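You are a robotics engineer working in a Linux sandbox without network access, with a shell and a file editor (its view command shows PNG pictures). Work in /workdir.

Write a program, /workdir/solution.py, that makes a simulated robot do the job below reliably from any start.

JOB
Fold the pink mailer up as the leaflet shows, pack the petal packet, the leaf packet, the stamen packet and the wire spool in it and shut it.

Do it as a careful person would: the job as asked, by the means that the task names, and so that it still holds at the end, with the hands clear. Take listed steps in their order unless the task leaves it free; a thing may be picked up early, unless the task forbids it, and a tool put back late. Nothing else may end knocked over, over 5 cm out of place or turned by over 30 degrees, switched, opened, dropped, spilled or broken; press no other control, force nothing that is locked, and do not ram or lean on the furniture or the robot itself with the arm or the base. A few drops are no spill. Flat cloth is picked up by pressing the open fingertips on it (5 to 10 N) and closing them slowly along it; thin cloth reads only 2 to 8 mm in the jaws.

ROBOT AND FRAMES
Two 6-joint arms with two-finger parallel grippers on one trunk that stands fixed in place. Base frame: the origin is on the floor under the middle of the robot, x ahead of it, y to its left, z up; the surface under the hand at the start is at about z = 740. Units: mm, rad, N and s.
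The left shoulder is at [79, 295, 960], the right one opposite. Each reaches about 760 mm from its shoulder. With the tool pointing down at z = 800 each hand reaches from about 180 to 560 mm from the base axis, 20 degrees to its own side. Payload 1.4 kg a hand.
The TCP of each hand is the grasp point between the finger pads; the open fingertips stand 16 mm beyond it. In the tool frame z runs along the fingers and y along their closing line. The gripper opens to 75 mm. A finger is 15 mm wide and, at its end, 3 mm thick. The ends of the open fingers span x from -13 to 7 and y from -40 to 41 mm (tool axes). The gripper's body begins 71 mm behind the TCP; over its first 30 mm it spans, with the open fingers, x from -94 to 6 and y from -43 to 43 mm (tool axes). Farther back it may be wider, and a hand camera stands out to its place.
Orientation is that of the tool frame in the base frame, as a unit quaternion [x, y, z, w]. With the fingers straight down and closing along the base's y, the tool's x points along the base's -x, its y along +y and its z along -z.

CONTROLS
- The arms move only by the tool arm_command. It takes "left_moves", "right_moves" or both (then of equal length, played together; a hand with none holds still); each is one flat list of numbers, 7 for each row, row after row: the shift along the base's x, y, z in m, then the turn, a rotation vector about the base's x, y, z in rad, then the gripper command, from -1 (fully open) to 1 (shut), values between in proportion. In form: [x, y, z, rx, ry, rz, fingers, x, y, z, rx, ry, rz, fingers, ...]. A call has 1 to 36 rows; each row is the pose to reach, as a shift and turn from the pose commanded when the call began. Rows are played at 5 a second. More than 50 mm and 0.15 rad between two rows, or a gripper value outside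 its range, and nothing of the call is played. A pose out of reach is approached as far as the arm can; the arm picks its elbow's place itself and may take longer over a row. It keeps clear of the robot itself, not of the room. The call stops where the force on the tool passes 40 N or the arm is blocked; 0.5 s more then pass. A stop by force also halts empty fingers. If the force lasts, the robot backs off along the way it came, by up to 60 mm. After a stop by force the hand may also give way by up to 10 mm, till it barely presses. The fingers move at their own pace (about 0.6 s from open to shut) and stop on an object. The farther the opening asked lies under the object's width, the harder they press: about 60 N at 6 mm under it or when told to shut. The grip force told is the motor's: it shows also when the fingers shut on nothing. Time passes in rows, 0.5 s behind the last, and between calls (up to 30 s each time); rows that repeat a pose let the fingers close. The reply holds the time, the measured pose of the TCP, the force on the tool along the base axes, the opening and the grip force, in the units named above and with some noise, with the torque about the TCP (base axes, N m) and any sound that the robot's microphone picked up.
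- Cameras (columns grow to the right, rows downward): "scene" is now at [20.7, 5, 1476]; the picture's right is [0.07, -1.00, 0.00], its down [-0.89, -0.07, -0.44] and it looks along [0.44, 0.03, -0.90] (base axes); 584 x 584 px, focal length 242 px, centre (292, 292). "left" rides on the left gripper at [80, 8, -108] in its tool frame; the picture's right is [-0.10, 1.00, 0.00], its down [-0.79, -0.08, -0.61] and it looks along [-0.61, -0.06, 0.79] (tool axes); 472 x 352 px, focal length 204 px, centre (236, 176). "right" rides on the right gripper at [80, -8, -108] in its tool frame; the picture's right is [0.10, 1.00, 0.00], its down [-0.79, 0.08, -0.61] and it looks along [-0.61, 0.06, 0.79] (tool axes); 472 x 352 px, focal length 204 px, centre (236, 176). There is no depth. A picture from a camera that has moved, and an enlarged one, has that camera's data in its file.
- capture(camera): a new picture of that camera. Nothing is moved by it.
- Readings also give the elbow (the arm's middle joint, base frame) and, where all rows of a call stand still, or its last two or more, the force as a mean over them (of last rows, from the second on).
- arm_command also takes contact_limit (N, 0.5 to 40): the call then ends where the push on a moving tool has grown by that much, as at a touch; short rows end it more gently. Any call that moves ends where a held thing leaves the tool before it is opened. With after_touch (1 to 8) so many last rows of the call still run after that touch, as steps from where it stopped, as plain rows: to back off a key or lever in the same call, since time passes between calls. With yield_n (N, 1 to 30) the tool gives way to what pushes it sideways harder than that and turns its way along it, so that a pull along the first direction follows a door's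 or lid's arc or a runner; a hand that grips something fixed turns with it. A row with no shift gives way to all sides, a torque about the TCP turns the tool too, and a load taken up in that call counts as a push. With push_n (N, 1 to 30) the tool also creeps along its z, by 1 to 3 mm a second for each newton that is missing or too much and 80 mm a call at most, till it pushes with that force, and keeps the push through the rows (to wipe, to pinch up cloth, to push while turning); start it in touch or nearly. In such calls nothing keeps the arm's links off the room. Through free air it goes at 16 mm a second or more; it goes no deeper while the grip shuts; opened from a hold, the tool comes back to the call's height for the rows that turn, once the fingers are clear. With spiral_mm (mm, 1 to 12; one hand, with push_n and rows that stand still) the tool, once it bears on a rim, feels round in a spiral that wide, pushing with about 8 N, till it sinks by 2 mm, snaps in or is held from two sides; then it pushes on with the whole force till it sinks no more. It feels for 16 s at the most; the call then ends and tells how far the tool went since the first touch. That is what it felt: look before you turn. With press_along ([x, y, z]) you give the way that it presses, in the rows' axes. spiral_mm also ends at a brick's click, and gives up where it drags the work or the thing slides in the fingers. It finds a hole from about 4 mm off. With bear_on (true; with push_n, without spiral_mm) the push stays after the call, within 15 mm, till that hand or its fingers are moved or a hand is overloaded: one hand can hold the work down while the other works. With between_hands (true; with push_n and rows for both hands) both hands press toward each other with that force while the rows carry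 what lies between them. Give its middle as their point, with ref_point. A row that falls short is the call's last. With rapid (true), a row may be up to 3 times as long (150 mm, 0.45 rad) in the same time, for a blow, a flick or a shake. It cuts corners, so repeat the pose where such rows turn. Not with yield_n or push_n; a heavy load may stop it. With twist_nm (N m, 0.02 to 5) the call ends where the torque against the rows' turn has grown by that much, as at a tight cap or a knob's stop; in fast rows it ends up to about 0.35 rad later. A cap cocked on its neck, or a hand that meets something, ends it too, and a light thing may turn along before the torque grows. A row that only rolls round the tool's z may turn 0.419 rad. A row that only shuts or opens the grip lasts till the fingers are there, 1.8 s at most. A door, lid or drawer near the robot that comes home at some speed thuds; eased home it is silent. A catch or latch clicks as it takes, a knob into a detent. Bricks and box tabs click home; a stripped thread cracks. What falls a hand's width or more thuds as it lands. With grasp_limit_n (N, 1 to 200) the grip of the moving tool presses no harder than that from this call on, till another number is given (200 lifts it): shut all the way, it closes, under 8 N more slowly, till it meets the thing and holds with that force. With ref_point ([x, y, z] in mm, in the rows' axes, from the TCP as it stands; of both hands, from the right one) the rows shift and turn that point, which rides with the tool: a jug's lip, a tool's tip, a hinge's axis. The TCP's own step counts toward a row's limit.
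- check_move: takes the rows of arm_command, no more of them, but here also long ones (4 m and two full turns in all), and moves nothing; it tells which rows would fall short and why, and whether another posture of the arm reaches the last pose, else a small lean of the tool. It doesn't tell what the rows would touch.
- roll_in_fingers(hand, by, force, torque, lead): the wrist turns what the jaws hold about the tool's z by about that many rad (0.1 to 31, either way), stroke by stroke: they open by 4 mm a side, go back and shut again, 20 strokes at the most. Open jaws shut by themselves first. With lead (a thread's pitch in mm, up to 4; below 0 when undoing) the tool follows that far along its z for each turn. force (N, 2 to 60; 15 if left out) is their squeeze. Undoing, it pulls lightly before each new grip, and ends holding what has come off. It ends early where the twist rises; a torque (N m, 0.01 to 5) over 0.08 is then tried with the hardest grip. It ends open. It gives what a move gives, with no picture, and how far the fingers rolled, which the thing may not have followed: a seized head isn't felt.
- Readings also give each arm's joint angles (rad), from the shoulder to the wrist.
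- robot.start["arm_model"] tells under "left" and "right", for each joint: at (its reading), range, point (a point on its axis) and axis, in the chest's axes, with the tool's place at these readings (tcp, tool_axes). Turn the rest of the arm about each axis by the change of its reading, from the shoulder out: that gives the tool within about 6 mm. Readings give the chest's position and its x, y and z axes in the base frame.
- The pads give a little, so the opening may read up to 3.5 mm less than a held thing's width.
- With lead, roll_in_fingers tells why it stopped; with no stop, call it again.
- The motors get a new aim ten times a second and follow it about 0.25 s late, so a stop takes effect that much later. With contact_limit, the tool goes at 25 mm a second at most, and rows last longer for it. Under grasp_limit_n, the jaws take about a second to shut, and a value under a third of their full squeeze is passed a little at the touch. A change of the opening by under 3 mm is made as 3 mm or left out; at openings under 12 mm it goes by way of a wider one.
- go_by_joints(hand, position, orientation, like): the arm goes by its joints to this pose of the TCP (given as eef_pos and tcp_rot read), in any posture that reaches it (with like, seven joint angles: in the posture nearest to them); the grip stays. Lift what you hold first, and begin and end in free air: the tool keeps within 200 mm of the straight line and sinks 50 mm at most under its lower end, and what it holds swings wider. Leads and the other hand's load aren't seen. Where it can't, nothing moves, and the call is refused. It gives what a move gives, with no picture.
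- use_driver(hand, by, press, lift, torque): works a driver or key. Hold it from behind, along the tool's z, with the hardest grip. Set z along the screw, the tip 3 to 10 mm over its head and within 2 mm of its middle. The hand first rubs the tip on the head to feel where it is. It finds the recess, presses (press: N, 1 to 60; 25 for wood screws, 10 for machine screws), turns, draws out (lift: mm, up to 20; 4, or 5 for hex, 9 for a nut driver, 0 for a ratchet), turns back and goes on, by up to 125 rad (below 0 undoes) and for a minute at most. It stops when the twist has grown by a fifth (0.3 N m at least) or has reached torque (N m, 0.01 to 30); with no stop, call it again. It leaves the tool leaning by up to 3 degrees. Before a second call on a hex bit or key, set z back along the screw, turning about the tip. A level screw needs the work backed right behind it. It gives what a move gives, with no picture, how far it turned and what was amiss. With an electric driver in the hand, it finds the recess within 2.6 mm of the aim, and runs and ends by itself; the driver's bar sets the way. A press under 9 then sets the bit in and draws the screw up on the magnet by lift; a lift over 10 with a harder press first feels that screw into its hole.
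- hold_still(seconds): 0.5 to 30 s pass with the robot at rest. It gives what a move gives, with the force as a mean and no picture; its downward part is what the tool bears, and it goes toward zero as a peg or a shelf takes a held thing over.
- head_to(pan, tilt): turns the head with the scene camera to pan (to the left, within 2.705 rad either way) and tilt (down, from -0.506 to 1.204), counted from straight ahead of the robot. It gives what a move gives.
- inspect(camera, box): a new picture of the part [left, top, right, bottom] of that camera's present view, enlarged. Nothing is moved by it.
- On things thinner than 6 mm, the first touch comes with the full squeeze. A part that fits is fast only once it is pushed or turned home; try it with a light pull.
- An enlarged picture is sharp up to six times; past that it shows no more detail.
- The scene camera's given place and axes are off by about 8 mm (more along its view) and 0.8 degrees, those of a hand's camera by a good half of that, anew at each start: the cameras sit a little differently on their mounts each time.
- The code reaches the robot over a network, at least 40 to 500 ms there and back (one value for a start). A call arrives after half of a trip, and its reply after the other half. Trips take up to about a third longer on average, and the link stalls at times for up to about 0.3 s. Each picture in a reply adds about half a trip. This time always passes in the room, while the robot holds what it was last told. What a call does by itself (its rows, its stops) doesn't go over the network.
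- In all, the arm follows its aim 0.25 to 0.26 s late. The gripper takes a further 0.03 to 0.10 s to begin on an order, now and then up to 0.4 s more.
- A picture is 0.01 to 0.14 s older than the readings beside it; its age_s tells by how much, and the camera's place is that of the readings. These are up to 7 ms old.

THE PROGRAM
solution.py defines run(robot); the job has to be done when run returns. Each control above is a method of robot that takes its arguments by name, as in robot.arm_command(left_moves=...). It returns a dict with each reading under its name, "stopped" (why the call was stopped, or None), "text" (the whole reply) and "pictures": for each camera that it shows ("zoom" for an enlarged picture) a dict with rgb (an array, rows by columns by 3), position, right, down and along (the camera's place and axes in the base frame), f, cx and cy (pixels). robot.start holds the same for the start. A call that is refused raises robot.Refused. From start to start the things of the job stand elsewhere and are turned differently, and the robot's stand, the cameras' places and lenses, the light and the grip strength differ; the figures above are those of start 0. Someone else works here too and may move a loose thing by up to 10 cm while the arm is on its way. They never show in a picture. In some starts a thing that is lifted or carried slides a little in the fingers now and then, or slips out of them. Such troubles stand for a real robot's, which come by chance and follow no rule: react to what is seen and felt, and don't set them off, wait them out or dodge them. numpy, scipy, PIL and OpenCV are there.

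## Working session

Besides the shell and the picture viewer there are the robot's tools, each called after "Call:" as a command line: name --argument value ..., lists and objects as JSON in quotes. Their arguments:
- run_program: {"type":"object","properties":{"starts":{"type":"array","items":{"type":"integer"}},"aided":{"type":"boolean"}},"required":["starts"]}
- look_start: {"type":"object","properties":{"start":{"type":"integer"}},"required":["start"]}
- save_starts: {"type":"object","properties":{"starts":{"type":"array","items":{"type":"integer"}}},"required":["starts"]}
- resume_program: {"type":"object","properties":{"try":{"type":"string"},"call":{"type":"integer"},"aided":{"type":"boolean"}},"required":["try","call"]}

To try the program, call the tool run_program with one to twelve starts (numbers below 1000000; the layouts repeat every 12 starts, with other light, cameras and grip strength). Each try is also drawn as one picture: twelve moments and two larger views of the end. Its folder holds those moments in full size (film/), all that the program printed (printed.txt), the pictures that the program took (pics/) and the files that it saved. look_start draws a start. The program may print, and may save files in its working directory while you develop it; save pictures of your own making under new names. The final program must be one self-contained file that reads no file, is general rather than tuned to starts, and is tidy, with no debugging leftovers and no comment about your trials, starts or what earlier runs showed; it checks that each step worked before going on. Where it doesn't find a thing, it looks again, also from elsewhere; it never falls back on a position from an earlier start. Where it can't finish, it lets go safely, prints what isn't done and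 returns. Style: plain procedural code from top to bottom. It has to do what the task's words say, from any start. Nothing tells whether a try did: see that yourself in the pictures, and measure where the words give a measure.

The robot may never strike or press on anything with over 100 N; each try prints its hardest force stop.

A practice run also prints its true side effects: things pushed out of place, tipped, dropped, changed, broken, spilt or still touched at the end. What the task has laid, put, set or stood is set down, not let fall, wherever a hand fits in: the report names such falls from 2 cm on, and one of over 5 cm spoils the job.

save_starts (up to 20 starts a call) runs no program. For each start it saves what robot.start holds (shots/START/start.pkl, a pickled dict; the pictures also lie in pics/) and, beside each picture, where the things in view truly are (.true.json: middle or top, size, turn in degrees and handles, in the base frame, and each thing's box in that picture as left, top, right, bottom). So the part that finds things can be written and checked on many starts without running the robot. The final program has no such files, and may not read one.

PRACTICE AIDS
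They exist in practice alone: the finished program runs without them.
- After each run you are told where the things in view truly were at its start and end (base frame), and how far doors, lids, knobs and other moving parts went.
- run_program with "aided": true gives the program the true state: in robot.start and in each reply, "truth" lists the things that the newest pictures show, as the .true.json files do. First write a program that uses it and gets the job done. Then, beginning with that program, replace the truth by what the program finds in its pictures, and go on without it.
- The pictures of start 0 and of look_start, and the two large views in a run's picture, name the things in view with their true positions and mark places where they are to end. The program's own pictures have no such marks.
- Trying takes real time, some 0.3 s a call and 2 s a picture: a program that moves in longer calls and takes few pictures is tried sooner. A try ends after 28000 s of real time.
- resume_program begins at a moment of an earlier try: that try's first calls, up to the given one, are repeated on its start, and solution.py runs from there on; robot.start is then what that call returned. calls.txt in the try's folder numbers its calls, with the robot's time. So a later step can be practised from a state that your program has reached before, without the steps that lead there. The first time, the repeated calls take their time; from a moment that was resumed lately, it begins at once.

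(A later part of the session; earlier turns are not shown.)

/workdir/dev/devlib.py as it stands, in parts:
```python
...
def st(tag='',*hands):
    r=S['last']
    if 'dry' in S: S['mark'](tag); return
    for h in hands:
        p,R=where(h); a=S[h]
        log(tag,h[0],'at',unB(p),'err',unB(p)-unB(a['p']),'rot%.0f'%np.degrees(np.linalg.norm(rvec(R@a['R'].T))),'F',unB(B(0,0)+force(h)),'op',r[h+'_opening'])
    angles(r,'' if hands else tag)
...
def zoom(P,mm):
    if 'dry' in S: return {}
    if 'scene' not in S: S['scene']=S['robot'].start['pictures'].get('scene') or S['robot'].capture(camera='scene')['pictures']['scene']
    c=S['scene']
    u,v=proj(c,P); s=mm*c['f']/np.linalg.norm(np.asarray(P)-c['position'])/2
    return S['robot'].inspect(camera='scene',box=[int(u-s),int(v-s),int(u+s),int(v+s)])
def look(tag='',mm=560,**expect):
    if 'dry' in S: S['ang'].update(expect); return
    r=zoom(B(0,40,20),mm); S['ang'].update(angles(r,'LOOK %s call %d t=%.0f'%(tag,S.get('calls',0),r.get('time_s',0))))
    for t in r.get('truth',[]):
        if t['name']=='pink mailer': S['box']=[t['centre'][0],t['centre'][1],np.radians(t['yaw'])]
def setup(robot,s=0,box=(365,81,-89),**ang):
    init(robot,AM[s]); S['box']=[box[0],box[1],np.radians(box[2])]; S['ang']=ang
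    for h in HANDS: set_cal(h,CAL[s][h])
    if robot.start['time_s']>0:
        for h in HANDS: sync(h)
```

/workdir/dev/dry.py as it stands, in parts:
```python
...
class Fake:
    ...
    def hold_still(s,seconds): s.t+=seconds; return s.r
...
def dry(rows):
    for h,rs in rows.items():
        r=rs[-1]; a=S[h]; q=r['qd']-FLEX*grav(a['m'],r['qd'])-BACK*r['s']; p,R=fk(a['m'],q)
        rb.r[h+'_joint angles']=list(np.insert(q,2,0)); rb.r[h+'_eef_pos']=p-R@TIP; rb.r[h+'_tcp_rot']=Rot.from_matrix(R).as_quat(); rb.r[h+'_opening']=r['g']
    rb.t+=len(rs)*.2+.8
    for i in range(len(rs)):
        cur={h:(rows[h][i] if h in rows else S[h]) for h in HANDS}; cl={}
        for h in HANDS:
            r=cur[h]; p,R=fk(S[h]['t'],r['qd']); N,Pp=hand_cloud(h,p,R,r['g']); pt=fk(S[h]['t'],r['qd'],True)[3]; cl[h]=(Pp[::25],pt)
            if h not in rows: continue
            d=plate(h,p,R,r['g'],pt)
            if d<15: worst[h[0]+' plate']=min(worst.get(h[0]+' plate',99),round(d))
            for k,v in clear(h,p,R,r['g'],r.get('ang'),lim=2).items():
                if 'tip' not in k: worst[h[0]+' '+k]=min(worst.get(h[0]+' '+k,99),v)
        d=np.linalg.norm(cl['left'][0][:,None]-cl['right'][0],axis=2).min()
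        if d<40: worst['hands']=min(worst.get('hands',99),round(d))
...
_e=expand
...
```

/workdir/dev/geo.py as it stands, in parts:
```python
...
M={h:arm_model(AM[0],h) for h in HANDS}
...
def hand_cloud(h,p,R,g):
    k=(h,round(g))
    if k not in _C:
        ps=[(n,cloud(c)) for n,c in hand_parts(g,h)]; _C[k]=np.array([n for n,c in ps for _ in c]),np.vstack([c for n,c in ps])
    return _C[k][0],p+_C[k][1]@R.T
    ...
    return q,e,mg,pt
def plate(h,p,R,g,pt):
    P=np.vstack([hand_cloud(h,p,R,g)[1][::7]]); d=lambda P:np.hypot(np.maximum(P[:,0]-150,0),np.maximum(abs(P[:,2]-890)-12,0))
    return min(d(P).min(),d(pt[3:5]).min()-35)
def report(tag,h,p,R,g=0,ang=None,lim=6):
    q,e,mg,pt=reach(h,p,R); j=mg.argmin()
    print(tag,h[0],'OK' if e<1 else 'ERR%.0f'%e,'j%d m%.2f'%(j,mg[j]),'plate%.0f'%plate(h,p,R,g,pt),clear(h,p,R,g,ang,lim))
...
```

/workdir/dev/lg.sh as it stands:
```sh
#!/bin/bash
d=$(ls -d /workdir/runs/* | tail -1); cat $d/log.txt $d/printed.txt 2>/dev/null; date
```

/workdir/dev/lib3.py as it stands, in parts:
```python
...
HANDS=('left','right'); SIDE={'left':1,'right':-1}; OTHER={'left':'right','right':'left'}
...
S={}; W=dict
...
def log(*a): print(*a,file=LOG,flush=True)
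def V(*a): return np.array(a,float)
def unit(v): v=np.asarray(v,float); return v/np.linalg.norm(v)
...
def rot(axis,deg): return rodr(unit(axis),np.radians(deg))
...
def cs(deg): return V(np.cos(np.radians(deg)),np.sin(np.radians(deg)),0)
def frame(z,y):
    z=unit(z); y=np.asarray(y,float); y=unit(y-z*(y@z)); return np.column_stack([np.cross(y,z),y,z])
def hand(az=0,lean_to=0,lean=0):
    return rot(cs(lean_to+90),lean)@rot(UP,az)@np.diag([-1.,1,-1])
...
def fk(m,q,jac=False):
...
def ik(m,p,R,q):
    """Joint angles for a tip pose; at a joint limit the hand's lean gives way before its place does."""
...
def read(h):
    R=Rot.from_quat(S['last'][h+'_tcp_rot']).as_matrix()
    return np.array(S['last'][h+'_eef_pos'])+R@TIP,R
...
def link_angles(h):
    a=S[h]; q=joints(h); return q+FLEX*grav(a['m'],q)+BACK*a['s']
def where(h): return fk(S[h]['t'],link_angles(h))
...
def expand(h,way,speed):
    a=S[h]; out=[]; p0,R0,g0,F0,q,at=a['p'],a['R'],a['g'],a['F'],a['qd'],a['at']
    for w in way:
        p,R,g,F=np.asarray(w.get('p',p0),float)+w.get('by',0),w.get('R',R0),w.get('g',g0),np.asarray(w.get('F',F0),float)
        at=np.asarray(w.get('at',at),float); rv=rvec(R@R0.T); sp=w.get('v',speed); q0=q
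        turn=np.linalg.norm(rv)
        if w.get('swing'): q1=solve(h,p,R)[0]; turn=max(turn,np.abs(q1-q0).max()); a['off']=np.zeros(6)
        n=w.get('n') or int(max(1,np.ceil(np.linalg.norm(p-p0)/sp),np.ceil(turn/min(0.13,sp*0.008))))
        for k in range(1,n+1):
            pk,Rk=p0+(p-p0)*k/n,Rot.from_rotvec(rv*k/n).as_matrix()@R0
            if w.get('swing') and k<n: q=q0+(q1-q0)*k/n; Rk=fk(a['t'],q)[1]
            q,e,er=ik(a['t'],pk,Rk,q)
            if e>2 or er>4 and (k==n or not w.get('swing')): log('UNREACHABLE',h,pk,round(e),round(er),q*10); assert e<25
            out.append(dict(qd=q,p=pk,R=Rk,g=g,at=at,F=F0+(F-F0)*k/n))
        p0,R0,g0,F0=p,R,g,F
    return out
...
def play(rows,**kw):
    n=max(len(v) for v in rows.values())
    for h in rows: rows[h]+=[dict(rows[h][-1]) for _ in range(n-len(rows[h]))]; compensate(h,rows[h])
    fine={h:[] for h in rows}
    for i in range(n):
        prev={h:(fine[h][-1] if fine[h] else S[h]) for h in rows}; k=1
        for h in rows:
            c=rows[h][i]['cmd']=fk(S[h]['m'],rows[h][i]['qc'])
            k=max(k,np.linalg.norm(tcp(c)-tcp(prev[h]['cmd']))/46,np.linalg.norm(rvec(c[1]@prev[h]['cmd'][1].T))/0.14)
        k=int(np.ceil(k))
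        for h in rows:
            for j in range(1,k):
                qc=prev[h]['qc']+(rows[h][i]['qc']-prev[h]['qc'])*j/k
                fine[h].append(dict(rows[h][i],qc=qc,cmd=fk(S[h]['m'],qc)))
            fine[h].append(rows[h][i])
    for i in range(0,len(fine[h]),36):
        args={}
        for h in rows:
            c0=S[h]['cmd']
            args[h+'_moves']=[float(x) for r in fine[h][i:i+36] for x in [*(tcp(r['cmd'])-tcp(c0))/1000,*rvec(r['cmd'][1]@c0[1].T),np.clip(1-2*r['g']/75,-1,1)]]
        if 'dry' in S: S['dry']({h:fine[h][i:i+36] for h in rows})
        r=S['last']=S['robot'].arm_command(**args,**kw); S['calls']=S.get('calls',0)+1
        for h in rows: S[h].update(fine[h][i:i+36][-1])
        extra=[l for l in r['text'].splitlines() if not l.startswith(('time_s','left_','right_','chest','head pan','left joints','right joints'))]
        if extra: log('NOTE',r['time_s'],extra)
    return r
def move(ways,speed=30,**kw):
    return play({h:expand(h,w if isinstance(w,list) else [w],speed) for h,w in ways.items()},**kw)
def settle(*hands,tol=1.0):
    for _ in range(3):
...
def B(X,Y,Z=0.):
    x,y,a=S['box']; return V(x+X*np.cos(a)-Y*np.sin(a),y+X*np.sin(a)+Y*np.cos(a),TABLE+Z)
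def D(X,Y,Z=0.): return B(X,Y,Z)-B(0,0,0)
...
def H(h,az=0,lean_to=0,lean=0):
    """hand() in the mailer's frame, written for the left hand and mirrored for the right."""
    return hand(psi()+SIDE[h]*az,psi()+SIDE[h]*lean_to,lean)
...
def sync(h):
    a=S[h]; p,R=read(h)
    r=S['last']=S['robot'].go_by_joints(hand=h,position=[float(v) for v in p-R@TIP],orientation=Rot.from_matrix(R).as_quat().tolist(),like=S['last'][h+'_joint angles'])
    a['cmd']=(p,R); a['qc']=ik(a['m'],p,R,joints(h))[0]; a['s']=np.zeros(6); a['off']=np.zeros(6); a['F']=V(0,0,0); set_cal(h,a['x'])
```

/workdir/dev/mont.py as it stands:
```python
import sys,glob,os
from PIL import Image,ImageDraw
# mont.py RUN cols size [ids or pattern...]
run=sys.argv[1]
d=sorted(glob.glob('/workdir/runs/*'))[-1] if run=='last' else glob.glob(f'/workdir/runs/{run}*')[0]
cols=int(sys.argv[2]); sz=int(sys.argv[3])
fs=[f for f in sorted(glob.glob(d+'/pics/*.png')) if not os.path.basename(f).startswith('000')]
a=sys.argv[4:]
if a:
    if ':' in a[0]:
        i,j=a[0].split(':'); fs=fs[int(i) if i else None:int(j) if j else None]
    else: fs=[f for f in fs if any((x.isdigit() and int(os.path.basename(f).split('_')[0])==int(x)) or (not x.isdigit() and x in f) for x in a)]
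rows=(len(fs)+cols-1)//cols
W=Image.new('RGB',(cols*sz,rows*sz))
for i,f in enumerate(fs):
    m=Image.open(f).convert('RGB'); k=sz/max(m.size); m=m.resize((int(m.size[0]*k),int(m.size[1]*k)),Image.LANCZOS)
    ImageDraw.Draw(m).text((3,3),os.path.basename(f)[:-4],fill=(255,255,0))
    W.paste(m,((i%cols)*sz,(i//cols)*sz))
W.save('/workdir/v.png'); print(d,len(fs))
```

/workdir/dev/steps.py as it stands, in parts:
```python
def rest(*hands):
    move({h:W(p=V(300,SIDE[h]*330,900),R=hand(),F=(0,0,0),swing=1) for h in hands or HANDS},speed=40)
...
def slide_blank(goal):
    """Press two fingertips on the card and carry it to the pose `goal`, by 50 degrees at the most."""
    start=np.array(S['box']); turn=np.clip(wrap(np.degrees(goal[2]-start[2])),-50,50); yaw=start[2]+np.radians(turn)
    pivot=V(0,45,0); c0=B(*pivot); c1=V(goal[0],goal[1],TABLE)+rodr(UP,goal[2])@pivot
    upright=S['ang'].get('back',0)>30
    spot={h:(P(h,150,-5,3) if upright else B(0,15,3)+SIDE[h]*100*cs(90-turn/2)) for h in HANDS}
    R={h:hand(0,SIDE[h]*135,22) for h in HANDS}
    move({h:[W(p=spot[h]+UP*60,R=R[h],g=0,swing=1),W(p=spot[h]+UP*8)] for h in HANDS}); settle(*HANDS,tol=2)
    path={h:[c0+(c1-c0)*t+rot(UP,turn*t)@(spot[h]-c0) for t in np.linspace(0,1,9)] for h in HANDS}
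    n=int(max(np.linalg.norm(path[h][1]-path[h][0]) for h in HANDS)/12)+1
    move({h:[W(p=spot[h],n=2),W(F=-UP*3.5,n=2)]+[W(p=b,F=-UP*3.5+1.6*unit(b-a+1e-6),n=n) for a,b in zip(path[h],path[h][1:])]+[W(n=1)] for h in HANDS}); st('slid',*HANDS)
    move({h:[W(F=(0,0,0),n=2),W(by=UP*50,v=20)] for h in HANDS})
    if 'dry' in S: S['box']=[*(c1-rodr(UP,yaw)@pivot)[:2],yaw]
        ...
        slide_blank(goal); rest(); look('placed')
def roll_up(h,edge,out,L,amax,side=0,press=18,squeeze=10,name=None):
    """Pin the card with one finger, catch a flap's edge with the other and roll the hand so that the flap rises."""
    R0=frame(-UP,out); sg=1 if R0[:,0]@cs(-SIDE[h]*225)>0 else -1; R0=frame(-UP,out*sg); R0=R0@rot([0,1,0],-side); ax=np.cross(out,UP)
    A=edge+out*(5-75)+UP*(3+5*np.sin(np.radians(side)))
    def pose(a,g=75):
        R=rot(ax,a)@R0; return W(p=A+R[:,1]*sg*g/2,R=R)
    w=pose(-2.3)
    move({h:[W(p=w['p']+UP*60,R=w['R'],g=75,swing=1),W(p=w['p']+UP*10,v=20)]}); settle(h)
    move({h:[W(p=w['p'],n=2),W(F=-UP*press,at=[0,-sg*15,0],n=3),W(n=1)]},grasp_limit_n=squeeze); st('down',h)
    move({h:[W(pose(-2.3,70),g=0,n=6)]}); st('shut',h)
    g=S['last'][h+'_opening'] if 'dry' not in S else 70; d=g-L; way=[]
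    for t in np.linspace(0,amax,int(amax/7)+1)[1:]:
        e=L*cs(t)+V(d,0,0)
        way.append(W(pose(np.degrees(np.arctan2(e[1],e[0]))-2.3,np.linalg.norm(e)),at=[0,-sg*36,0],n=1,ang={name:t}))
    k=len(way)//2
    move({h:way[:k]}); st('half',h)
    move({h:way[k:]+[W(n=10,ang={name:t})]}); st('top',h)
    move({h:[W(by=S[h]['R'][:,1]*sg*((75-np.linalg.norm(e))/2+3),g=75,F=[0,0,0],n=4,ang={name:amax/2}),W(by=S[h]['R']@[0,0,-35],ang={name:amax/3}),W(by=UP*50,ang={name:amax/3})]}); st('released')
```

View /workdir/start0/pics/000_scene.png

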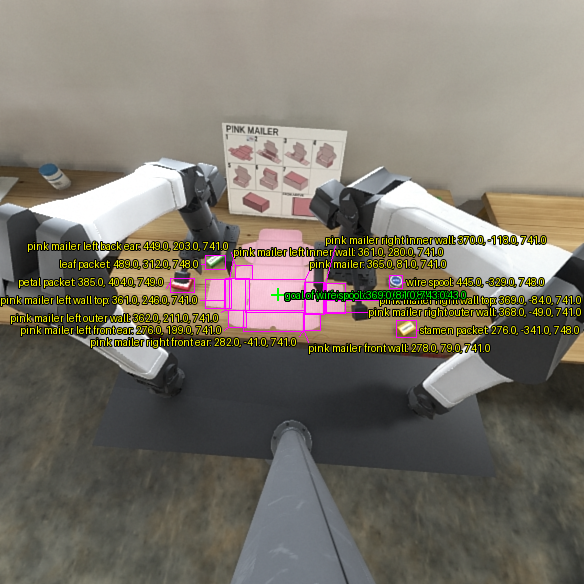

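```bash
cd /workdir; ls -la --time-style=full-iso runs/005_start0 runs/005_start5 runs/004_start0 runs/004_start1 | grep -E "calls|printed|:$|log"; tail -2 runs/005_start0/calls.txt | cut -c1-150; tail -1 runs/005_start5/calls.txt | cut -c1-150; ls -la --time-style=full-iso runs/005_start0/pics | sed -n '4p;$p'; ls -la --time-style=full-iso runs/005_start5/pics | sed -n '4p;$p'
cd dev; python3 - <<'E'
s=open('geo.py').read()
a=s.index('def plate'); b=s.index('def report')
s=s[:a]+'''def plate(h,p,R,g,pt):
    P=hand_cloud(h,p,R,g)[1][::3]; d=lambda P:np.hypot(np.maximum(P[:,0]-160,0),np.maximum(P[:,2]-850,0))
    return d(P).min()
'''+s[b:]
open('geo.py','w').write(s)
exec(s)
import pickle,re
for R,y,z,xs,t in pickle.load(open('../runs/016_start0/out.pkl','rb')):
    m=re.findall(r'[Rr]ows? (\d+)',t)
    if y==150:
        x=xs[int(m[0])-1] if m else 110
        print(z,R[:,2].round(2),x if m else None,[round(plate('left',V(x+d,y,z),R,37,None)) for d in(0,8)])
E
cat e10.py
```

```text
runs/004_start0:
-rw-r--r--  1 agent agent    5855 1970-01-01 00:00:00.000000000 +0000 calls.txt
-rw-r--r--  1 agent agent  377031 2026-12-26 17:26:43.583725520 +0000 log.pkl
-rw-r--r--  1 agent agent       0 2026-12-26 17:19:59.710910519 +0000 printed.txt
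runs/004_start1:
-rw-r--r--  1 agent agent    5816 1970-01-01 00:00:00.000000000 +0000 calls.txt
-rw-r--r--  1 agent agent  377031 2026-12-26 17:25:32.608275826 +0000 log.pkl
-rw-r--r--  1 agent agent       0 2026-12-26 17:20:01.661556064 +0000 printed.txt
runs/005_start0:
-rw-r--r--  1 agent agent     1484 1970-01-01 00:00:00.000000000 +0000 calls.txt
-rw-r--r--  1 agent agent 37564186 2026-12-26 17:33:30.923742701 +0000 log.pkl
-rw-r--r--  1 agent agent     2473 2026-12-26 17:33:24.762260716 +0000 printed.txt
runs/005_start5:
-rw-r--r--  1 agent agent     1466 1970-01-01 00:00:00.000000000 +0000 calls.txt
-rw-r--r--  1 agent agent 37564186 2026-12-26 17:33:07.235741702 +0000 log.pkl
-rw-r--r--  1 agent agent     2467 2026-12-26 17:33:01.733240185 +0000 printed.txt
75 129.5 s inspect
76 134.5 s arm_command
76 104.8 s arm_command
-rw-r--r-- 1 agent agent    197 1970-01-01 00:00:00.000000000 +0000 000_left.json
-rw-r--r-- 1 agent agent 357843 1970-01-01 00:00:00.000000000 +0000 094_zoom.png
-rw-r--r-- 1 agent agent    194 1970-01-01 00:00:00.000000000 +0000 000_left.json
-rw-r--r-- 1 agent agent 479029 1970-01-01 00:00:00.000000000 +0000 088_zoom.png
750 [ 0.  0. -1.] 164.0 [0, 2]
790 [ 0.  0. -1.] 164.0 [0, 6]
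830 [ 0.  0. -1.] 164.0 [0, 6]
880 [ 0.  0. -1.] None [30, 30]
750 [ 0.  0. -1.] 236.0 [11, 19]
790 [ 0.  0. -1.] 236.0 [21, 26]
830 [ 0.  0. -1.] 204.0 [17, 25]
880 [ 0.  0. -1.] None [30, 30]
750 [ 0.4 -0.  -0.9] 292.0 [4, 12]
790 [ 0.4 -0.  -0.9] 236.0 [0, 6]
830 [ 0.4 -0.  -0.9] 220.0 [19, 25]
880 [ 0.4 -0.  -0.9] 148.0 [21, 21]
750 [ 0.4 -0.4 -0.8] 308.0 [1, 9]
790 [ 0.4 -0.4 -0.8] 300.0 [0, 7]
830 [ 0.4 -0.4 -0.8] 204.0 [21, 22]
880 [ 0.4 -0.4 -0.8] None [19, 19]
def tipzoom(h):
    c=S.setdefault('cam'+h,None)
    uv=[]
    R=np.array([[-0.10,1,0],[-.79,-.08,-.61],[-.61,-.06,.79]]); d=R@(V(0,0,16)-V(80,8,-108)); u,v=236+204*d[0]/d[2],176+204*d[1]/d[2]
    return S['robot'].inspect(camera=h,box=[int(u-70),int(v-35),int(u+70),int(v+35)])
def je(tag,h='left'):
    a=S[h]; log(tag,'err',where(h)[0]-a['p'],'e*s',np.round((a['qd']-link_angles(h))*1000*np.sign(a['s']+1e-9)),'s',a['s'],'off',np.round(a['off']*1000))
def run(robot):
    setup(robot,box=(385,-3,-78)); h='left'
    for v,end in((30,30),(30,4),(12,4)):
      for p,R in((B(-100,60,20),hand(90)),(B(-100,-60,20),hand(0,135,30))):
        move({h:[W(p=p+UP*60,R=R,swing=1),W(p=p+UP*12,v=v),W(p=p,v=end)]}); je((v,end))
    for k in range(3):
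        a=S[h]; e=a['qd']-link_angles(h); a['off']=a['off']+e; move({h:W(n=1)}); je('int')
    def roll(edge,out,L,press,squeeze):
        R0=frame(-UP,out); sg=1 if R0[:,0]@cs(135)>0 else -1; R0=frame(-UP,out*sg); ax=np.cross(out,UP); A=edge+out*(5-75)+UP*3
        def pose(a,g=75):
            R=rot(ax,a)@R0; return W(p=A+R[:,1]*sg*g/2,R=R)
        w=pose(-2.3)
        move({h:[W(p=w['p']+UP*60,R=w['R'],g=75,swing=1),W(p=w['p']+UP*15,v=20),W(p=w['p']+UP*4,v=4)]}); je('hover')
        move({h:[W(p=w['p'],n=2),W(F=-UP*press,at=[0,-sg*15,0],n=3),W(n=1)]},grasp_limit_n=squeeze); st('down',h); tipzoom(h)
        move({h:[W(pose(-2.3,70),g=0,n=6)]}); st('shut',h); log(S['last'][h+'_finger_force']); tipzoom(h)
        g=S['last'][h+'_opening']; d=g-L
        for t in(6,12,20,28,36,44):
            e=L*cs(t)+V(d,0,0)
            move({h:[W(pose(np.degrees(np.arctan2(e[1],e[0]))-2.3,np.linalg.norm(e)),at=[0,-sg*36,0],n=1)]}); st(t,h); tipzoom(h)
            if S['last'][h+'_opening']<g-15: break
        move({h:[W(by=S[h]['R'][:,1]*sg*((75-np.linalg.norm(e))/2+3),g=75,F=[0,0,0],n=4),W(by=S[h]['R']@[0,0,-35]),W(by=UP*50)]}); st('released')
    roll(B(-112,115.5),D(0,1),59,22,15)
```

```bash
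cd /workdir/dev
python3 - <<'E'
s=open('lib3.py').read()
s=s.replace("""        for k in range(1,n+1):
            pk,Rk=p0+(p-p0)*k/n,Rot.from_rotvec(rv*k/n).as_matrix()@R0
            if w.get('swing') and k<n: q=q0+(q1-q0)*k/n; Rk=fk(a['t'],q)[1]
""","""        ts=list(np.arange(1,n+1)/n)
        if w is way[-1] and 'n' not in w and np.linalg.norm(p-p0)/n+200*turn/n>8: ts[-1:]=1-V(.4,.12,0)/n
        for t in ts:
            k=t*n; pk,Rk=p0+(p-p0)*t,Rot.from_rotvec(rv*t).as_matrix()@R0
            if w.get('swing') and t<1: q=q0+(q1-q0)*t; Rk=fk(a['t'],q)[1]
""").replace("(k==n or not w.get('swing'))","(t==1 or not w.get('swing'))")
s=s.replace("""        if extra: log('NOTE',r['time_s'],extra)
""","""        if extra: log('NOTE',r['time_s'],extra)
        if r.get('stopped') or any('short' in l or 'reach' in l for l in extra):
            for h in rows: sync(h)
            return r
""")
open('lib3.py','w').write(s)
s=open('dry.py').read().replace("d<15: worst[h[0]+' plate']","d<25: worst[h[0]+' plate']")
s=s.replace("""    for w in way:
        rs=_e(h,[w],speed)""","""    for w in way:
        rs=_e(h,[w],speed)""")
open('dry.py','w').write(s)
E
cat >> devlib.py <<'E'
def tipzoom(h,w=70):
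    if 'dry' in S: return
    R=np.array([[-0.10*SIDE[h],1,0],[-.79,-.08*SIDE[h],-.61],[-.61,-.06*SIDE[h],.79]]); d=R@(V(0,0,16)-V(80,8*SIDE[h],-108)); u,v=236+204*d[0]/d[2],176+204*d[1]/d[2]
    return S['robot'].inspect(camera=h,box=[int(u-w),int(v-w/2),int(u+w),int(v+w/2)])
def je(tag,h='left'):
    a=S[h]; log(tag,'err',where(h)[0]-a['p'],'e*s',np.round((a['qd']-link_angles(h))*1000*np.sign(a['s']+1e-9)),'s',a['s'],'off',np.round(a['off']*1000))
def wait(s):
    S['last']=S['robot'].hold_still(seconds=s); S['calls']=S.get('calls',0)+1
E
cat > e12.py <<'E'
def roll_test(h,edge,out,L,press,squeeze,ts,shift=0,hold=0,pics=False):
    R0=frame(-UP,out); sg=1 if R0[:,0]@cs(-SIDE[h]*225)>0 else -1; R0=frame(-UP,out*sg); ax=np.cross(out,UP); A=edge+out*(6-75)+UP*3
    def pose(a,g=75):
        R=rot(ax,a)@R0; return W(p=A+R[:,1]*sg*g/2,R=R)
    w=pose(-2.3)
    move({h:[W(p=w['p']+UP*60,R=w['R'],g=75,swing=1),W(p=w['p']+UP*5,v=20)]}); je('hover',h)
    move({h:[W(p=w['p'],n=2),W(F=-UP*press,at=[0,-sg*shift,0],n=3),W(n=1)]},grasp_limit_n=squeeze); st('down',h)
    if pics: tipzoom(h)
    move({h:[W(pose(-2.3,70),g=0,n=6)]}); st('shut',h); log(S['last'][h+'_finger_force'])
    if pics: tipzoom(h)
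    g=S['last'][h+'_opening'] if 'dry' not in S else 69; d=g-L
    for t in ts:
        e=L*cs(t)+V(d,0,0)
        move({h:[W(pose(np.degrees(np.arctan2(e[1],e[0]))-2.3,np.linalg.norm(e)),at=[0,-sg*36,0],n=2)]}); st(t,h)
        if pics: tipzoom(h)
        if S['last'][h+'_opening']<g-15 and 'dry' not in S: break
    for k in range(hold): wait(3); st('hold',h)
    move({h:[W(by=S[h]['R'][:,1]*sg*((75-np.linalg.norm(e))/2+3),g=75,F=[0,0,0],n=4),W(by=S[h]['R']@[0,0,-35]),W(by=UP*50)]}); st('released')
def run(robot):
    setup(robot,box=(385,-3,-78)); h='left'
    for v in(30,12):
      for p,R in((B(-100,60,20),hand(90)),(B(-100,-30,20),hand(0,135,25))):
        move({h:[W(p=p+UP*60,R=R,swing=1),W(p=p,v=v)]}); je(v)
    roll_test(h,B(-227.6,0),D(-1,0),66,20,10,[7,14],hold=4,pics=True)
    roll_test(h,B(-50,-118),D(0,-1),61.5,20,15,[7,14,21,28],hold=3,pics=True)
E
./mk.sh lib3.py cal_const.py card.py devlib.py steps.py e12.py; python3 dry.py 2>&1 | tail -30; cat log.txt | grep UNR
```

```text
30 err [-0.2  0.1 -0. ] e*s [ 0. -0. -0.  0.  0.  0.] s [ 1.  1.  1. -1.  1.  1.] off [0. 0. 0. 0. 0. 0.]
30 err [-0.2  0.1 -0.1] e*s [ 0. -0. -0.  0.  0.  0.] s [ 1.   1.   1.  -1.  -0.4  0.3] off [0. 0. 0. 0. 0. 0.]
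12 err [-0.2  0.1 -0. ] e*s [-0. -0. -0.  0.  0.  0.] s [-0.2  1.   1.  -1.   1.   1. ] off [0. 0. 0. 0. 0. 0.]
12 err [-0.2  0.1 -0.1] e*s [ 0. -0. -0.  0.  0.  0.] s [ 1.   1.   1.  -1.  -0.4  0.3] off [0. 0. 0. 0. 0. 0.]
hover err [-0.2  0.  -0. ] e*s [-0. -0. -0.  0.  0. -0.] s [-0.3  1.   1.  -1.   1.  -0.3] off [0. 0. 0. 0. 0. 0.]
down t=26 n=6 {}
shut t=28 n=7 {}
0.1
7 t=29 n=8 {}
14 t=30 n=9 {}
hold t=33 n=9 {}
hold t=36 n=9 {}
hold t=39 n=9 {}
hold t=42 n=9 {}
released t=45 n=10 {}
hover err [-0.1  0.1 -0. ] e*s [ 0. -0. -0.  0.  0.  0.] s [ 1.   1.   1.  -1.  -1.   0.5] off [0. 0. 0. 0. 0. 0.]
down t=52 n=12 {'hands': 2}
shut t=54 n=13 {'hands': 19}
0.1
7 t=56 n=14 {'hands': 24}
14 t=57 n=15 {'hands': 37}
21 t=58 n=16 {}
28 t=59 n=17 {}
hold t=62 n=17 {}
hold t=65 n=17 {}
hold t=68 n=17 {}
released t=71 n=18 {}
end t=71 n=18 {}cat: log.txt: No such file or directory
```

```bash
cd /workdir/dev; sed -i "s/setup(robot,box=(385,-3,-78)); h='left'/setup(robot,box=(385,-3,-78)); h='left'; rest()/" e12.py; ./mk.sh lib3.py cal_const.py card.py devlib.py steps.py e12.py; python3 dry.py 2>&1 | grep -v '{}' | grep -v err
```

```text
0.1
0.1
```

Call:
resume_program --try "014_start0" --call 18 --aided true

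```text
start 0: the program ran to its end; ended at 122 s after 38 calls; force stops 0; side effects: none; picture: runs/017_start0/film.png
truly, at the start (base frame, mm): pink mailer middle [365.0, 81.0, 741.0], turned -89.0 degrees; petal packet middle [385.0, 404.0, 749.0], turned -99.0 degrees; pink mailer inside top [369.0, 81.0, 743.0], turned -89.0 degrees; leaf packet middle [489.0, 312.0, 748.0], turned 140.0 degrees; stamen packet middle [276.0, -341.0, 748.0], turned 123.0 degrees; wire spool middle [445.0, -329.0, 748.0], turned -89.0 degrees; pink mailer left outer wall middle [362.0, 211.0, 741.0], turned to -0.0 degrees (shut 90.0, open 0.0); pink mailer left wall top middle [361.0, 246.0, 741.0], turned to 0.0 degrees (shut 90.0, open 0.0); pink mailer left front ear middle [276.0, 199.0, 741.0], turned to -0.0 degrees (shut 90.0, open 0.0); pink mailer left inner wall middle [361.0, 280.0, 741.0], turned to 0.0 degrees (shut 90.0, open 0.0); pink mailer left back ear middle [449.0, 203.0, 741.0], turned to 0.0 degrees (shut 90.0, open 0.0); pink mailer right front ear middle [282.0, -41.0, 741.0], turned to -0.0 degrees (shut 90.0, open 0.0); pink mailer front wall middle [278.0, 79.0, 741.0], turned to 0.0 degrees (shut 90.0, open 0.0); pink mailer right wall top middle [369.0, -84.0, 741.0], turned to 0.0 degrees (shut 90.0, open 0.0); pink mailer right outer wall middle [368.0, -49.0, 741.0], turned to -0.0 degrees (shut 90.0, open 0.0); pink mailer right inner wall middle [370.0, -118.0, 741.0], turned to 0.0 degrees (shut 90.0, open 0.0)
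truly, at the end (base frame, mm): pink mailer middle [380.0, -4.0, 742.0], turned -78.0 degrees; petal packet middle [385.0, 404.0, 749.0], turned -99.0 degrees; pink mailer inside top [384.0, -3.0, 743.0], turned -78.0 degrees; stamen packet middle [276.0, -341.0, 748.0], turned 123.0 degrees; wire spool middle [445.0, -329.0, 748.0], turned -89.0 degrees; pink mailer front wall middle [295.0, -22.0, 747.0], turned to 9.4 degrees (shut 90.0, open 0.0); pink mailer left front ear middle [270.0, 95.0, 746.0], turned to 0.1 degrees (shut 90.0, open 0.0); pink mailer left outer wall middle [352.0, 123.0, 742.0], turned to 0.1 degrees (shut 90.0, open 0.0); pink mailer left wall top middle [345.0, 157.0, 742.0], turned to 0.9 degrees (shut 90.0, open 0.0); pink mailer back wall middle [466.0, 15.0, 742.0], turned to -0.2 degrees (shut 90.0, open 0.0); pink mailer left inner wall middle [338.0, 191.0, 742.0], turned to -0.2 degrees (shut 90.0, open 0.0); pink mailer left back ear middle [439.0, 132.0, 742.0], turned to 0.1 degrees (shut 90.0, open 0.0); pink mailer right front ear middle [321.0, -139.0, 746.0], turned to 0.0 degrees (shut 90.0, open 0.0); pink mailer right outer wall middle [407.0, -131.0, 742.0], turned to 0.2 degrees (shut 90.0, open 0.0); pink mailer right inner wall middle [422.0, -198.0, 742.0], turned to -0.1 degrees (shut 90.0, open 0.0); pink mailer right wall top middle [415.0, -165.0, 742.0], turned to -0.1 degrees (shut 90.0, open 0.0)
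truly, parts that move: pink mailer left outer wall turns from 90 (shut) to 0 (open) degrees: -0 at the start, -0.2 to 0.4 on the way, 0.1 at the end; pink mailer left wall top turns from 90 (shut) to 0 (open) degrees: 0 at the start, 0 to 8.1 on the way, 0.9 at the end; pink mailer left front ear turns from 90 (shut) to 0 (open) degrees: -0 at the start, -0 to 0.1 on the way, 0.1 at the end; pink mailer left inner wall turns from 90 (shut) to 0 (open) degrees: 0 at the start, -0.2 to 8.6 on the way, -0.2 at the end; pink mailer left back ear turns from 90 (shut) to 0 (open) degrees: 0 at the start, 0 to 0.1 on the way, 0.1 at the end; pink mailer right front ear turns from 90 (shut) to 0 (open) degrees: -0 at the start, -0 to -0 on the way, 0 at the end; pink mailer front wall turns from 90 (shut) to 0 (open) degrees: 0 at the start, 0 to 29.2 on the way, 9.4 at the end; pink mailer right wall top turns from 90 (shut) to 0 (open) degrees: 0 at the start, -0.1 to 0.1 on the way, -0.1 at the end
```

```bash
cd /workdir/dev; ./lg.sh; cd ..; python3 dev/mont.py last 3 420
```

```text
30 err [-2.5 -1.2 -0.1] e*s [-2.  3. -7. -2. -8. -1.] s [ 1.  1.  1. -1. -1.  1.] off [0. 0. 0. 0. 0. 0.]
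30 err [-2.6  0.9 -0.6] e*s [ 1.  0. -2.  7. -4. -8.] s [ 1.   1.   1.  -1.  -0.4  0.3] off [0. 0. 0. 0. 0. 0.]
12 err [-0.7  1.4  0.5] e*s [-0.  6. -7. -2. -5. -1.] s [-0.2  1.   1.  -1.   1.   1. ] off [0. 0. 0. 0. 0. 0.]
12 err [-2.7 -0.3 -1.8] e*s [-4. -6.  2.  6. -2. -1.] s [ 1.   1.   1.  -1.  -0.4  0.3] off [0. 0. 0. 0. 0. 0.]
hover err [-1.5  1.  -1.3] e*s [ 1. -2. -4. -1. -6.  4.] s [-0.3  1.   1.  -1.   1.  -0.3] off [0. 0. 0. 0. 0. 0.]
down l at [-198.5   -1.4   -0.9] err [-2.4 -1.4 -2.3] rot0 F [  0.2   0.3 -21.1] op 74.5
      [([385.0, -3.0, 742.0], -78.0, 0)]
shut l at [-196.2   -2.5   -1.1] err [-2.6 -2.5 -2.7] rot1 F [  0.3   0.3 -22.2] op 67.8
      [([385.0, -2.0, 742.0], -78.0, 0)]
21.2
7 l at [-196.    -2.3    3.3] err [-3.6 -2.3 -2.4] rot1 F [ -3.    0.4 -22.1] op 67.5
     innerL=4 topL=4 
14 l at [-194.7   -2.3    6.8] err [-2.9 -2.3 -2.8] rot1 F [ -2.6   0.8 -20.6] op 67.2
     innerL=9 topL=8 
hold l at [-194.5   -2.     7.2] err [-2.6 -2.  -2.5] rot1 F [ -2.7   0.7 -21. ] op 67.2
      
hold l at [-194.4   -2.     7.2] err [-2.6 -2.  -2.5] rot1 F [ -2.7   0.8 -21. ] op 67.1
      [([385.0, -2.0, 742.0], -79.0, 0)]
hold l at [-194.3   -1.3    7.5] err [-2.5 -1.3 -2.2] rot1 F [ -2.7   0.7 -21.3] op 67.1
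      
hold l at [-194.3   -1.3    7.5] err [-2.5 -1.3 -2.2] rot1 F [ -2.7   0.7 -21.3] op 67.1
      
    released innerL=0 topL=1 
hover err [-2.3 -0.8  0. ] e*s [-3.  4. -6. -4. -5. -6.] s [ 1.   1.   1.  -1.  -1.   0.6] off [0. 0. 0. 0. 0. 0.]
down l at [-49.3 -90.5  -0.8] err [ 0.7 -4.  -2.3] rot0 F [  0.    0.5 -22.1] op 75.0
      [([385.0, -2.0, 741.0], -79.0, 0)]
shut l at [-50.8 -88.6  -2. ] err [-0.8 -4.6 -3.6] rot1 F [  0.    0.7 -23.5] op 65.7
      [([382.0, -3.0, 742.0], -78.0, 0)]
9.2
7 l at [-50.1 -88.3   2.9] err [-0.1 -6.6 -2.5] rot1 F [  0.   -2.4 -22.8] op 65.4
     front=8 [([382.0, -3.0, 741.0], -78.0, 0)]
14 l at [-50.4 -87.2   6.2] err [-0.4 -6.  -2.9] rot1 F [  0.5  -2.  -20.4] op 65.0
     front=15 
21 l at [-49.9 -85.5   9.3] err [ 0.1 -5.2 -3.4] rot1 F [  1.   -1.3 -18.2] op 64.7
     front=22 
28 l at [-49.4 -83.2  12.8] err [ 0.6 -4.4 -3.5] rot1 F [  1.2  -0.5 -17.3] op 64.3
     front=29 
hold l at [-49.  -83.5  12.9] err [ 1.  -4.7 -3.3] rot1 F [  1.1  -0.6 -17.5] op 64.1
      
hold l at [-44.9 -66.1   0.1] err [  5.1  12.7 -16.1] rot3 F [  0.7  -2.8 -17. ] op 0.3
     front=10 [([379.0, -4.0, 742.0], -78.0, 0)]
hold l at [-44.7 -66.4   0.2] err [  5.3  12.4 -16.1] rot3 F [  0.7  -2.7 -17. ] op 0.1
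      
    released  [([380.0, -4.0, 742.0], -78.0, 0)]
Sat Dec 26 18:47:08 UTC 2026
/workdir/runs/017_start0 11
```

View /workdir/v.png

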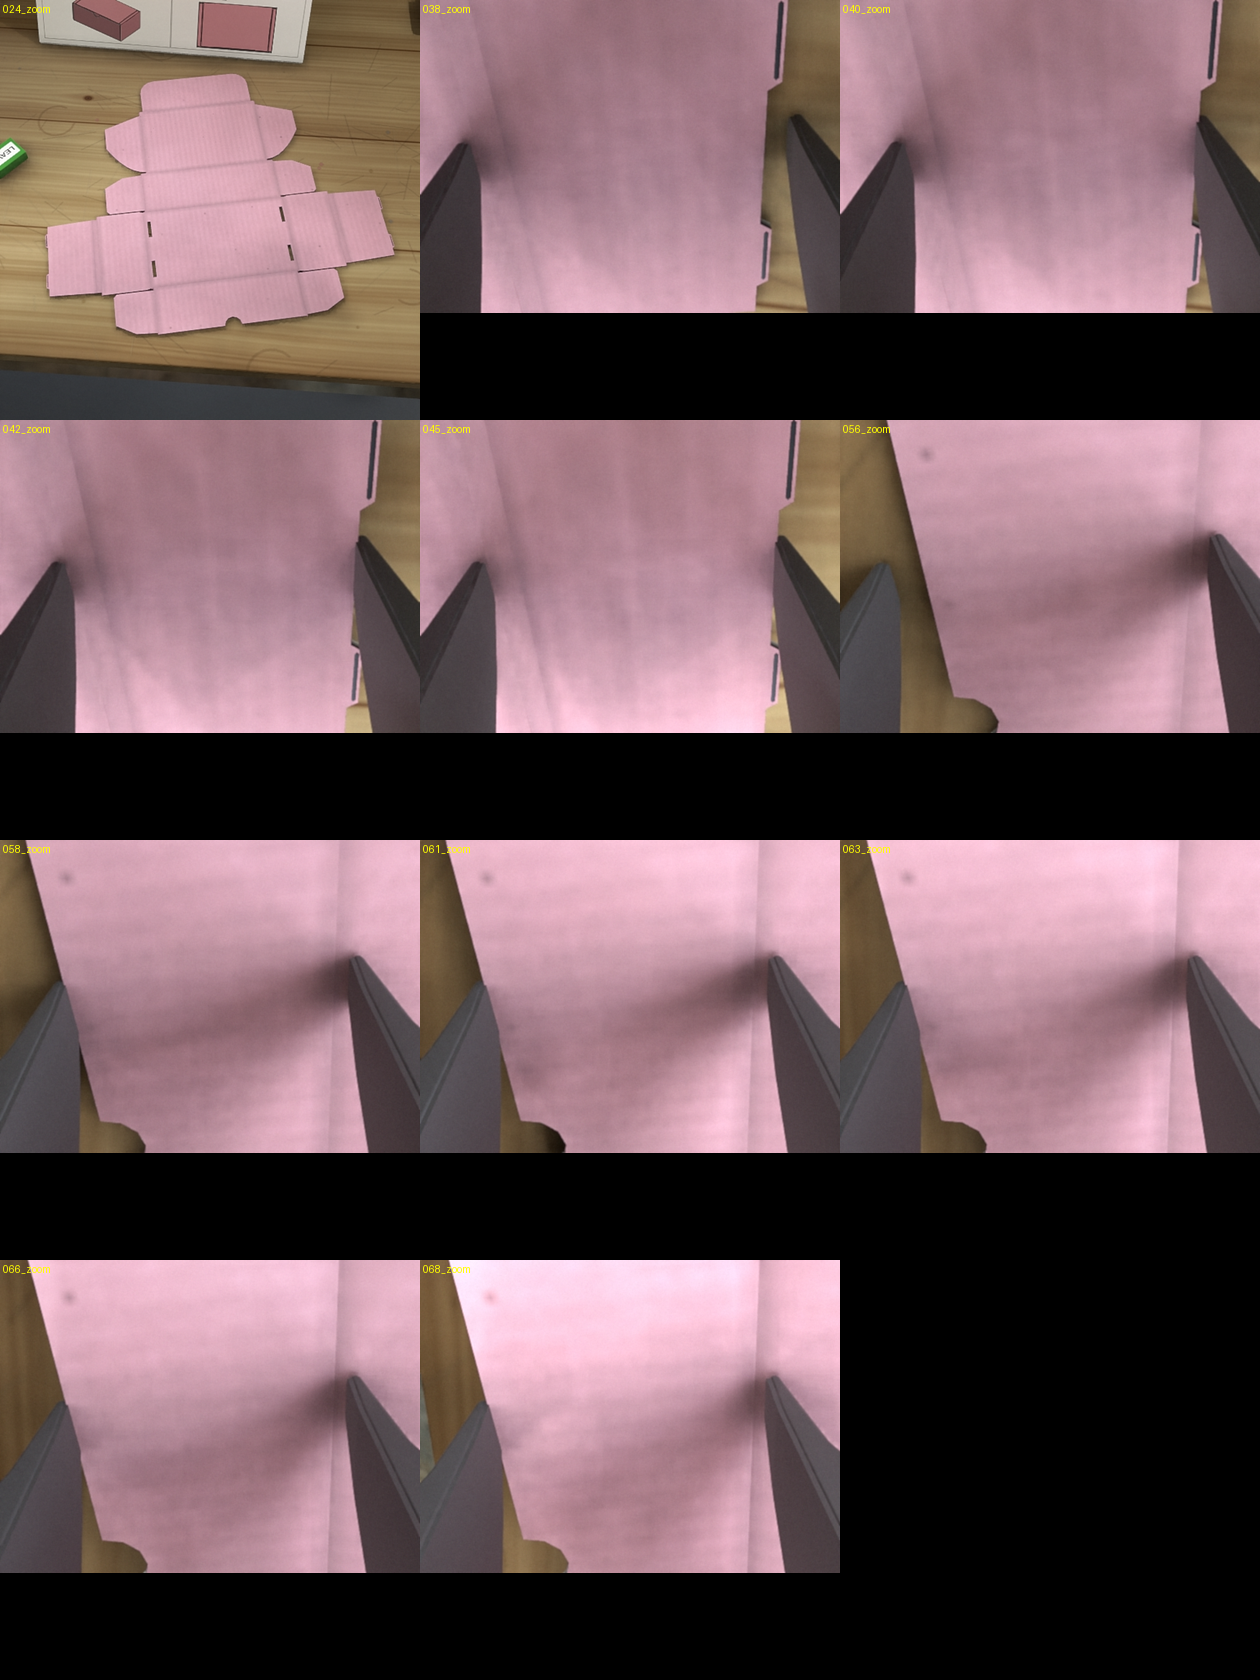

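```bash
cd /workdir/dev
python3 - <<'E'
s=open('steps.py').read()
s=s[:s.index('def roll_up')].replace("; settle(*HANDS,tol=2)","")
s+='''def roll_up(h,edge,out,L,amax=45,name=None):
    """Pin the card with one finger, catch a flap's edge with the other and roll the hand so that the flap rises."""
    R0=frame(-UP,out); sg=1 if R0[:,0]@cs(SIDE[h]*150)>0 else -1; R0=frame(-UP,out*sg); ax=np.cross(out,UP); A=edge+out*(6-75)+UP*3
    def pose(a,g=75):
        R=rot(ax,a)@R0; return W(p=A+R[:,1]*sg*g/2,R=R)
    w=pose(-2.3)
    move({h:[W(p=w['p']+UP*70,R=w['R'],g=75,swing=1),W(p=w['p']+UP*5,v=20)]})
    move({h:[W(p=w['p'],n=2),W(F=-UP*20,n=3),W(n=1),W(pose(-2.3,70),g=0,n=6)]},grasp_limit_n=15); st('shut',h)
    g=S['last'][h+'_opening'] if 'dry' not in S else 68; d=g-L; way=[]
    for t in np.linspace(0,amax,int(amax/7)+1)[1:]:
        e=L*cs(t)+V(d,0,0)
        way.append(W(pose(np.degrees(np.arctan2(e[1],e[0]))-2.3,np.linalg.norm(e)),at=[0,-sg*36,0],n=1,ang={name:t}))
    move({h:way+[W(n=3,ang={name:t})]}); st('top',h)
    move({h:[W(by=S[h]['R'][:,1]*sg*((75-np.linalg.norm(e))/2+3),g=75,F=[0,0,0],n=4,ang={name:amax/2}),W(by=S[h]['R']@[0,0,-35],ang={name:amax/3}),W(by=UP*50,ang={name:amax/3})]}); st('released')
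def arc(hinge,way,t,r,off):
    """(across, height) of a point r mm out on a wall folded by t degrees and `off` mm behind it."""
    c,s=cs(t)[:2]; return hinge+way*(r*c+off*s),1.5+r*s-off*c
def back_wall(h):
    k=OTHER[h]; K=h[0].upper(); R=H(h,0,90,50); Rk=H(k,60,180,27)
    move({k:[W(p=P(k,15,-25,70),R=Rk,g=0,swing=1),W(p=P(k,15,-25,8),v=20)],h:[W(p=P(h,165,178,70),R=R,g=0,swing=1),W(p=P(h,160,178,10),v=20)]}); st('ready',h,k)
    move({k:[W(p=P(k,15,-25,5),n=2),W(F=-UP*22,n=3)],h:[W(p=P(h,160,178,2.5),n=2),W(F=-UP*1.5,n=2),W(p=P(h,108,178,2.5),F=-UP*1.5+unit(P(h,0,0)-P(h,1,0))*1.5,v=12,ang={'wing'+K:60})]}); st('under',h,k)
    move({h:[W(p=P(h,100,170,22),F=(0,0,0),v=10,ang={'wing'+K:60,'back':11}),W(p=P(h,76,*arc(56.5,1,25,90,6)),v=10,ang={'wing'+K:60,'back':25})]}); st('lifted',h,k)
    def way(ts): return [W(p=P(h,76,*arc(56.5,1,t,np.interp(t,[25,100,145],[90,78,62]),7)),v=12,ang={'wing'+K:45,'back':t,'lid':min(0,110-t)}) for t in ts]
    for ts in((40,55,70,85,100),(110,120,130),(138,145)): move({h:way(ts)}); st(ts[-1],h,k)
    zoom(B(0,0,60),400); wait(6); st('held',h,k)
    move({h:way((130,115,100,85,70))+[W(by=P(h,90,0)-P(h,0,0),ang={})]}); st('off',h)
    move({k:[W(F=(0,0,0),n=2),W(by=UP*80,ang={'back':86,'lid':-15})]})
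def front_wall(h):
    k=OTHER[h]; K=h[0].upper(); R=H(h,0,90,50); Rk=H(k,60,170,15)
    move({k:[W(p=P(k,15,10,100),R=Rk,g=0,swing=1),W(p=P(k,15,22,8),v=20)],h:[W(p=P(h,170,-100,70),R=R,g=0,swing=1),W(p=P(h,165,-100,10),v=20)]}); st('ready',h,k)
    move({k:[W(p=P(k,15,22,5),n=2),W(F=-UP*22,n=3)],h:[W(p=P(h,165,-100,2.5),n=2),W(F=-UP*1.5,n=2),W(p=P(h,116,-100,2.5),F=-UP*1.5+unit(P(h,0,0)-P(h,1,0))*1.5,v=12,ang={'frontear'+K:60})]}); st('under',h,k)
    move({h:[W(p=P(h,105,-100,14),F=(0,0,0),v=10,ang={'frontear'+K:60,'front':22}),W(p=P(h,78,*arc(-56.5,-1,35,48,6)),v=10,ang={'frontear'+K:60,'front':35})]}); st('lifted',h,k)
    def way(ts): return [W(p=P(h,78,*arc(-56.5,-1,t,48,7)),v=12,ang={'frontear'+K:45,'front':t}) for t in ts]
    for ts in((50,65,80,100),(110,120,130),(138,145)): move({h:way(ts)}); st(ts[-1],h,k)
    zoom(B(0,0,60),400); wait(6); st('held',h,k)
    move({h:way((130,115,100,85,70))+[W(by=UP*80,ang={})]}); st('off',h)
    move({k:[W(F=(0,0,0),n=2),W(by=UP*90,ang={'front':86})]})
'''
open('steps.py','w').write(s)
E
cat > e13.py <<'E'
def run(robot):
    setup(robot,box=(385,-3,-78)); rest()
    roll_up('right',B(-140.2,186),D(-1,0),53.4,name='wingL'); rest(); look('wing',wingL=19)
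    back_wall('left'); rest(); look('K',back=86,lid=-15,wingL=30)
E
./mk.sh lib3.py cal_const.py card.py devlib.py steps.py e13.py; python3 dry.py lifted 100 145 2>&1 ; grep UNR log.txt
```

```text
UNREACHABLE right [538.9 131.5 813.5] 120 16 [ 7.1 13.7  3.   9.2 16.1  5.4]
Traceback (most recent call last):
  File "/workdir/dev/dry.py", line 45, in <module>
    run(rb); mark('end')
    ~~~^^^^
  File "<string>", line 290, in run
  File "<string>", line 257, in roll_up
  File "<string>", line 135, in move
  File "/workdir/dev/dry.py", line 37, in expand
    rs=_e(h,[w],speed)
  File "<string>", line 94, in expand
AssertionErrorgrep: log.txt: No such file or directory
```

```bash
cd /workdir/dev; cat > t3.py <<'E'
exec(open('geo.py').read())
m=M['left']
def ok(p,R):
    for roll in(0,-1.5,1.5):
        q,e,er=ik(m,p,R,V(m['at'][0],.3,1.6,1.0,1.57,roll))
        if e+er<1: return True
    return False
for z in(743,800,860,920):
    print('z',z,[(l,max([r for r in range(300,800,10) if ok(V(60+r,300,z),hand(0,180,l))] or [0])) for l in(0,10,20,35,50)])
print('max lean by direction rel. to arm (180=toward base)')
for r in(250,300,350,400,450,500,550):
    print(r,[(d,max([l for l in range(0,85,5) if ok(V(60+r,300,755),hand(0,d,l))] or [-1])) for d in(0,30,50,60,70,80,90,100)])
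E
python3 t3.py
```

```text
z 743 [(0, 490), (10, 530), (20, 580), (35, 640), (50, 700)]
z 800 [(0, 480), (10, 520), (20, 570), (35, 640), (50, 700)]
z 860 [(0, 460), (10, 510), (20, 550), (35, 630), (50, 690)]
z 920 [(0, 420), (10, 480), (20, 530), (35, 600), (50, 670)]
max lean by direction rel. to arm (180=toward base)
250 [(0, 45), (30, 50), (50, 55), (60, 60), (70, 65), (80, 70), (90, 75), (100, 80)]
300 [(0, 35), (30, 40), (50, 45), (60, 50), (70, 55), (80, 65), (90, 70), (100, 80)]
350 [(0, 25), (30, 30), (50, 35), (60, 40), (70, 50), (80, 55), (90, 65), (100, 75)]
400 [(0, 15), (30, 20), (50, 25), (60, 30), (70, 35), (80, 50), (90, 60), (100, 75)]
450 [(0, 5), (30, 10), (50, 10), (60, 15), (70, 20), (80, 30), (90, 45), (100, 70)]
500 [(0, -1), (30, -1), (50, -1), (60, -1), (70, -1), (80, -1), (90, -1), (100, 30)]
550 [(0, -1), (30, -1), (50, -1), (60, -1), (70, -1), (80, -1), (90, -1), (100, -1)]
```

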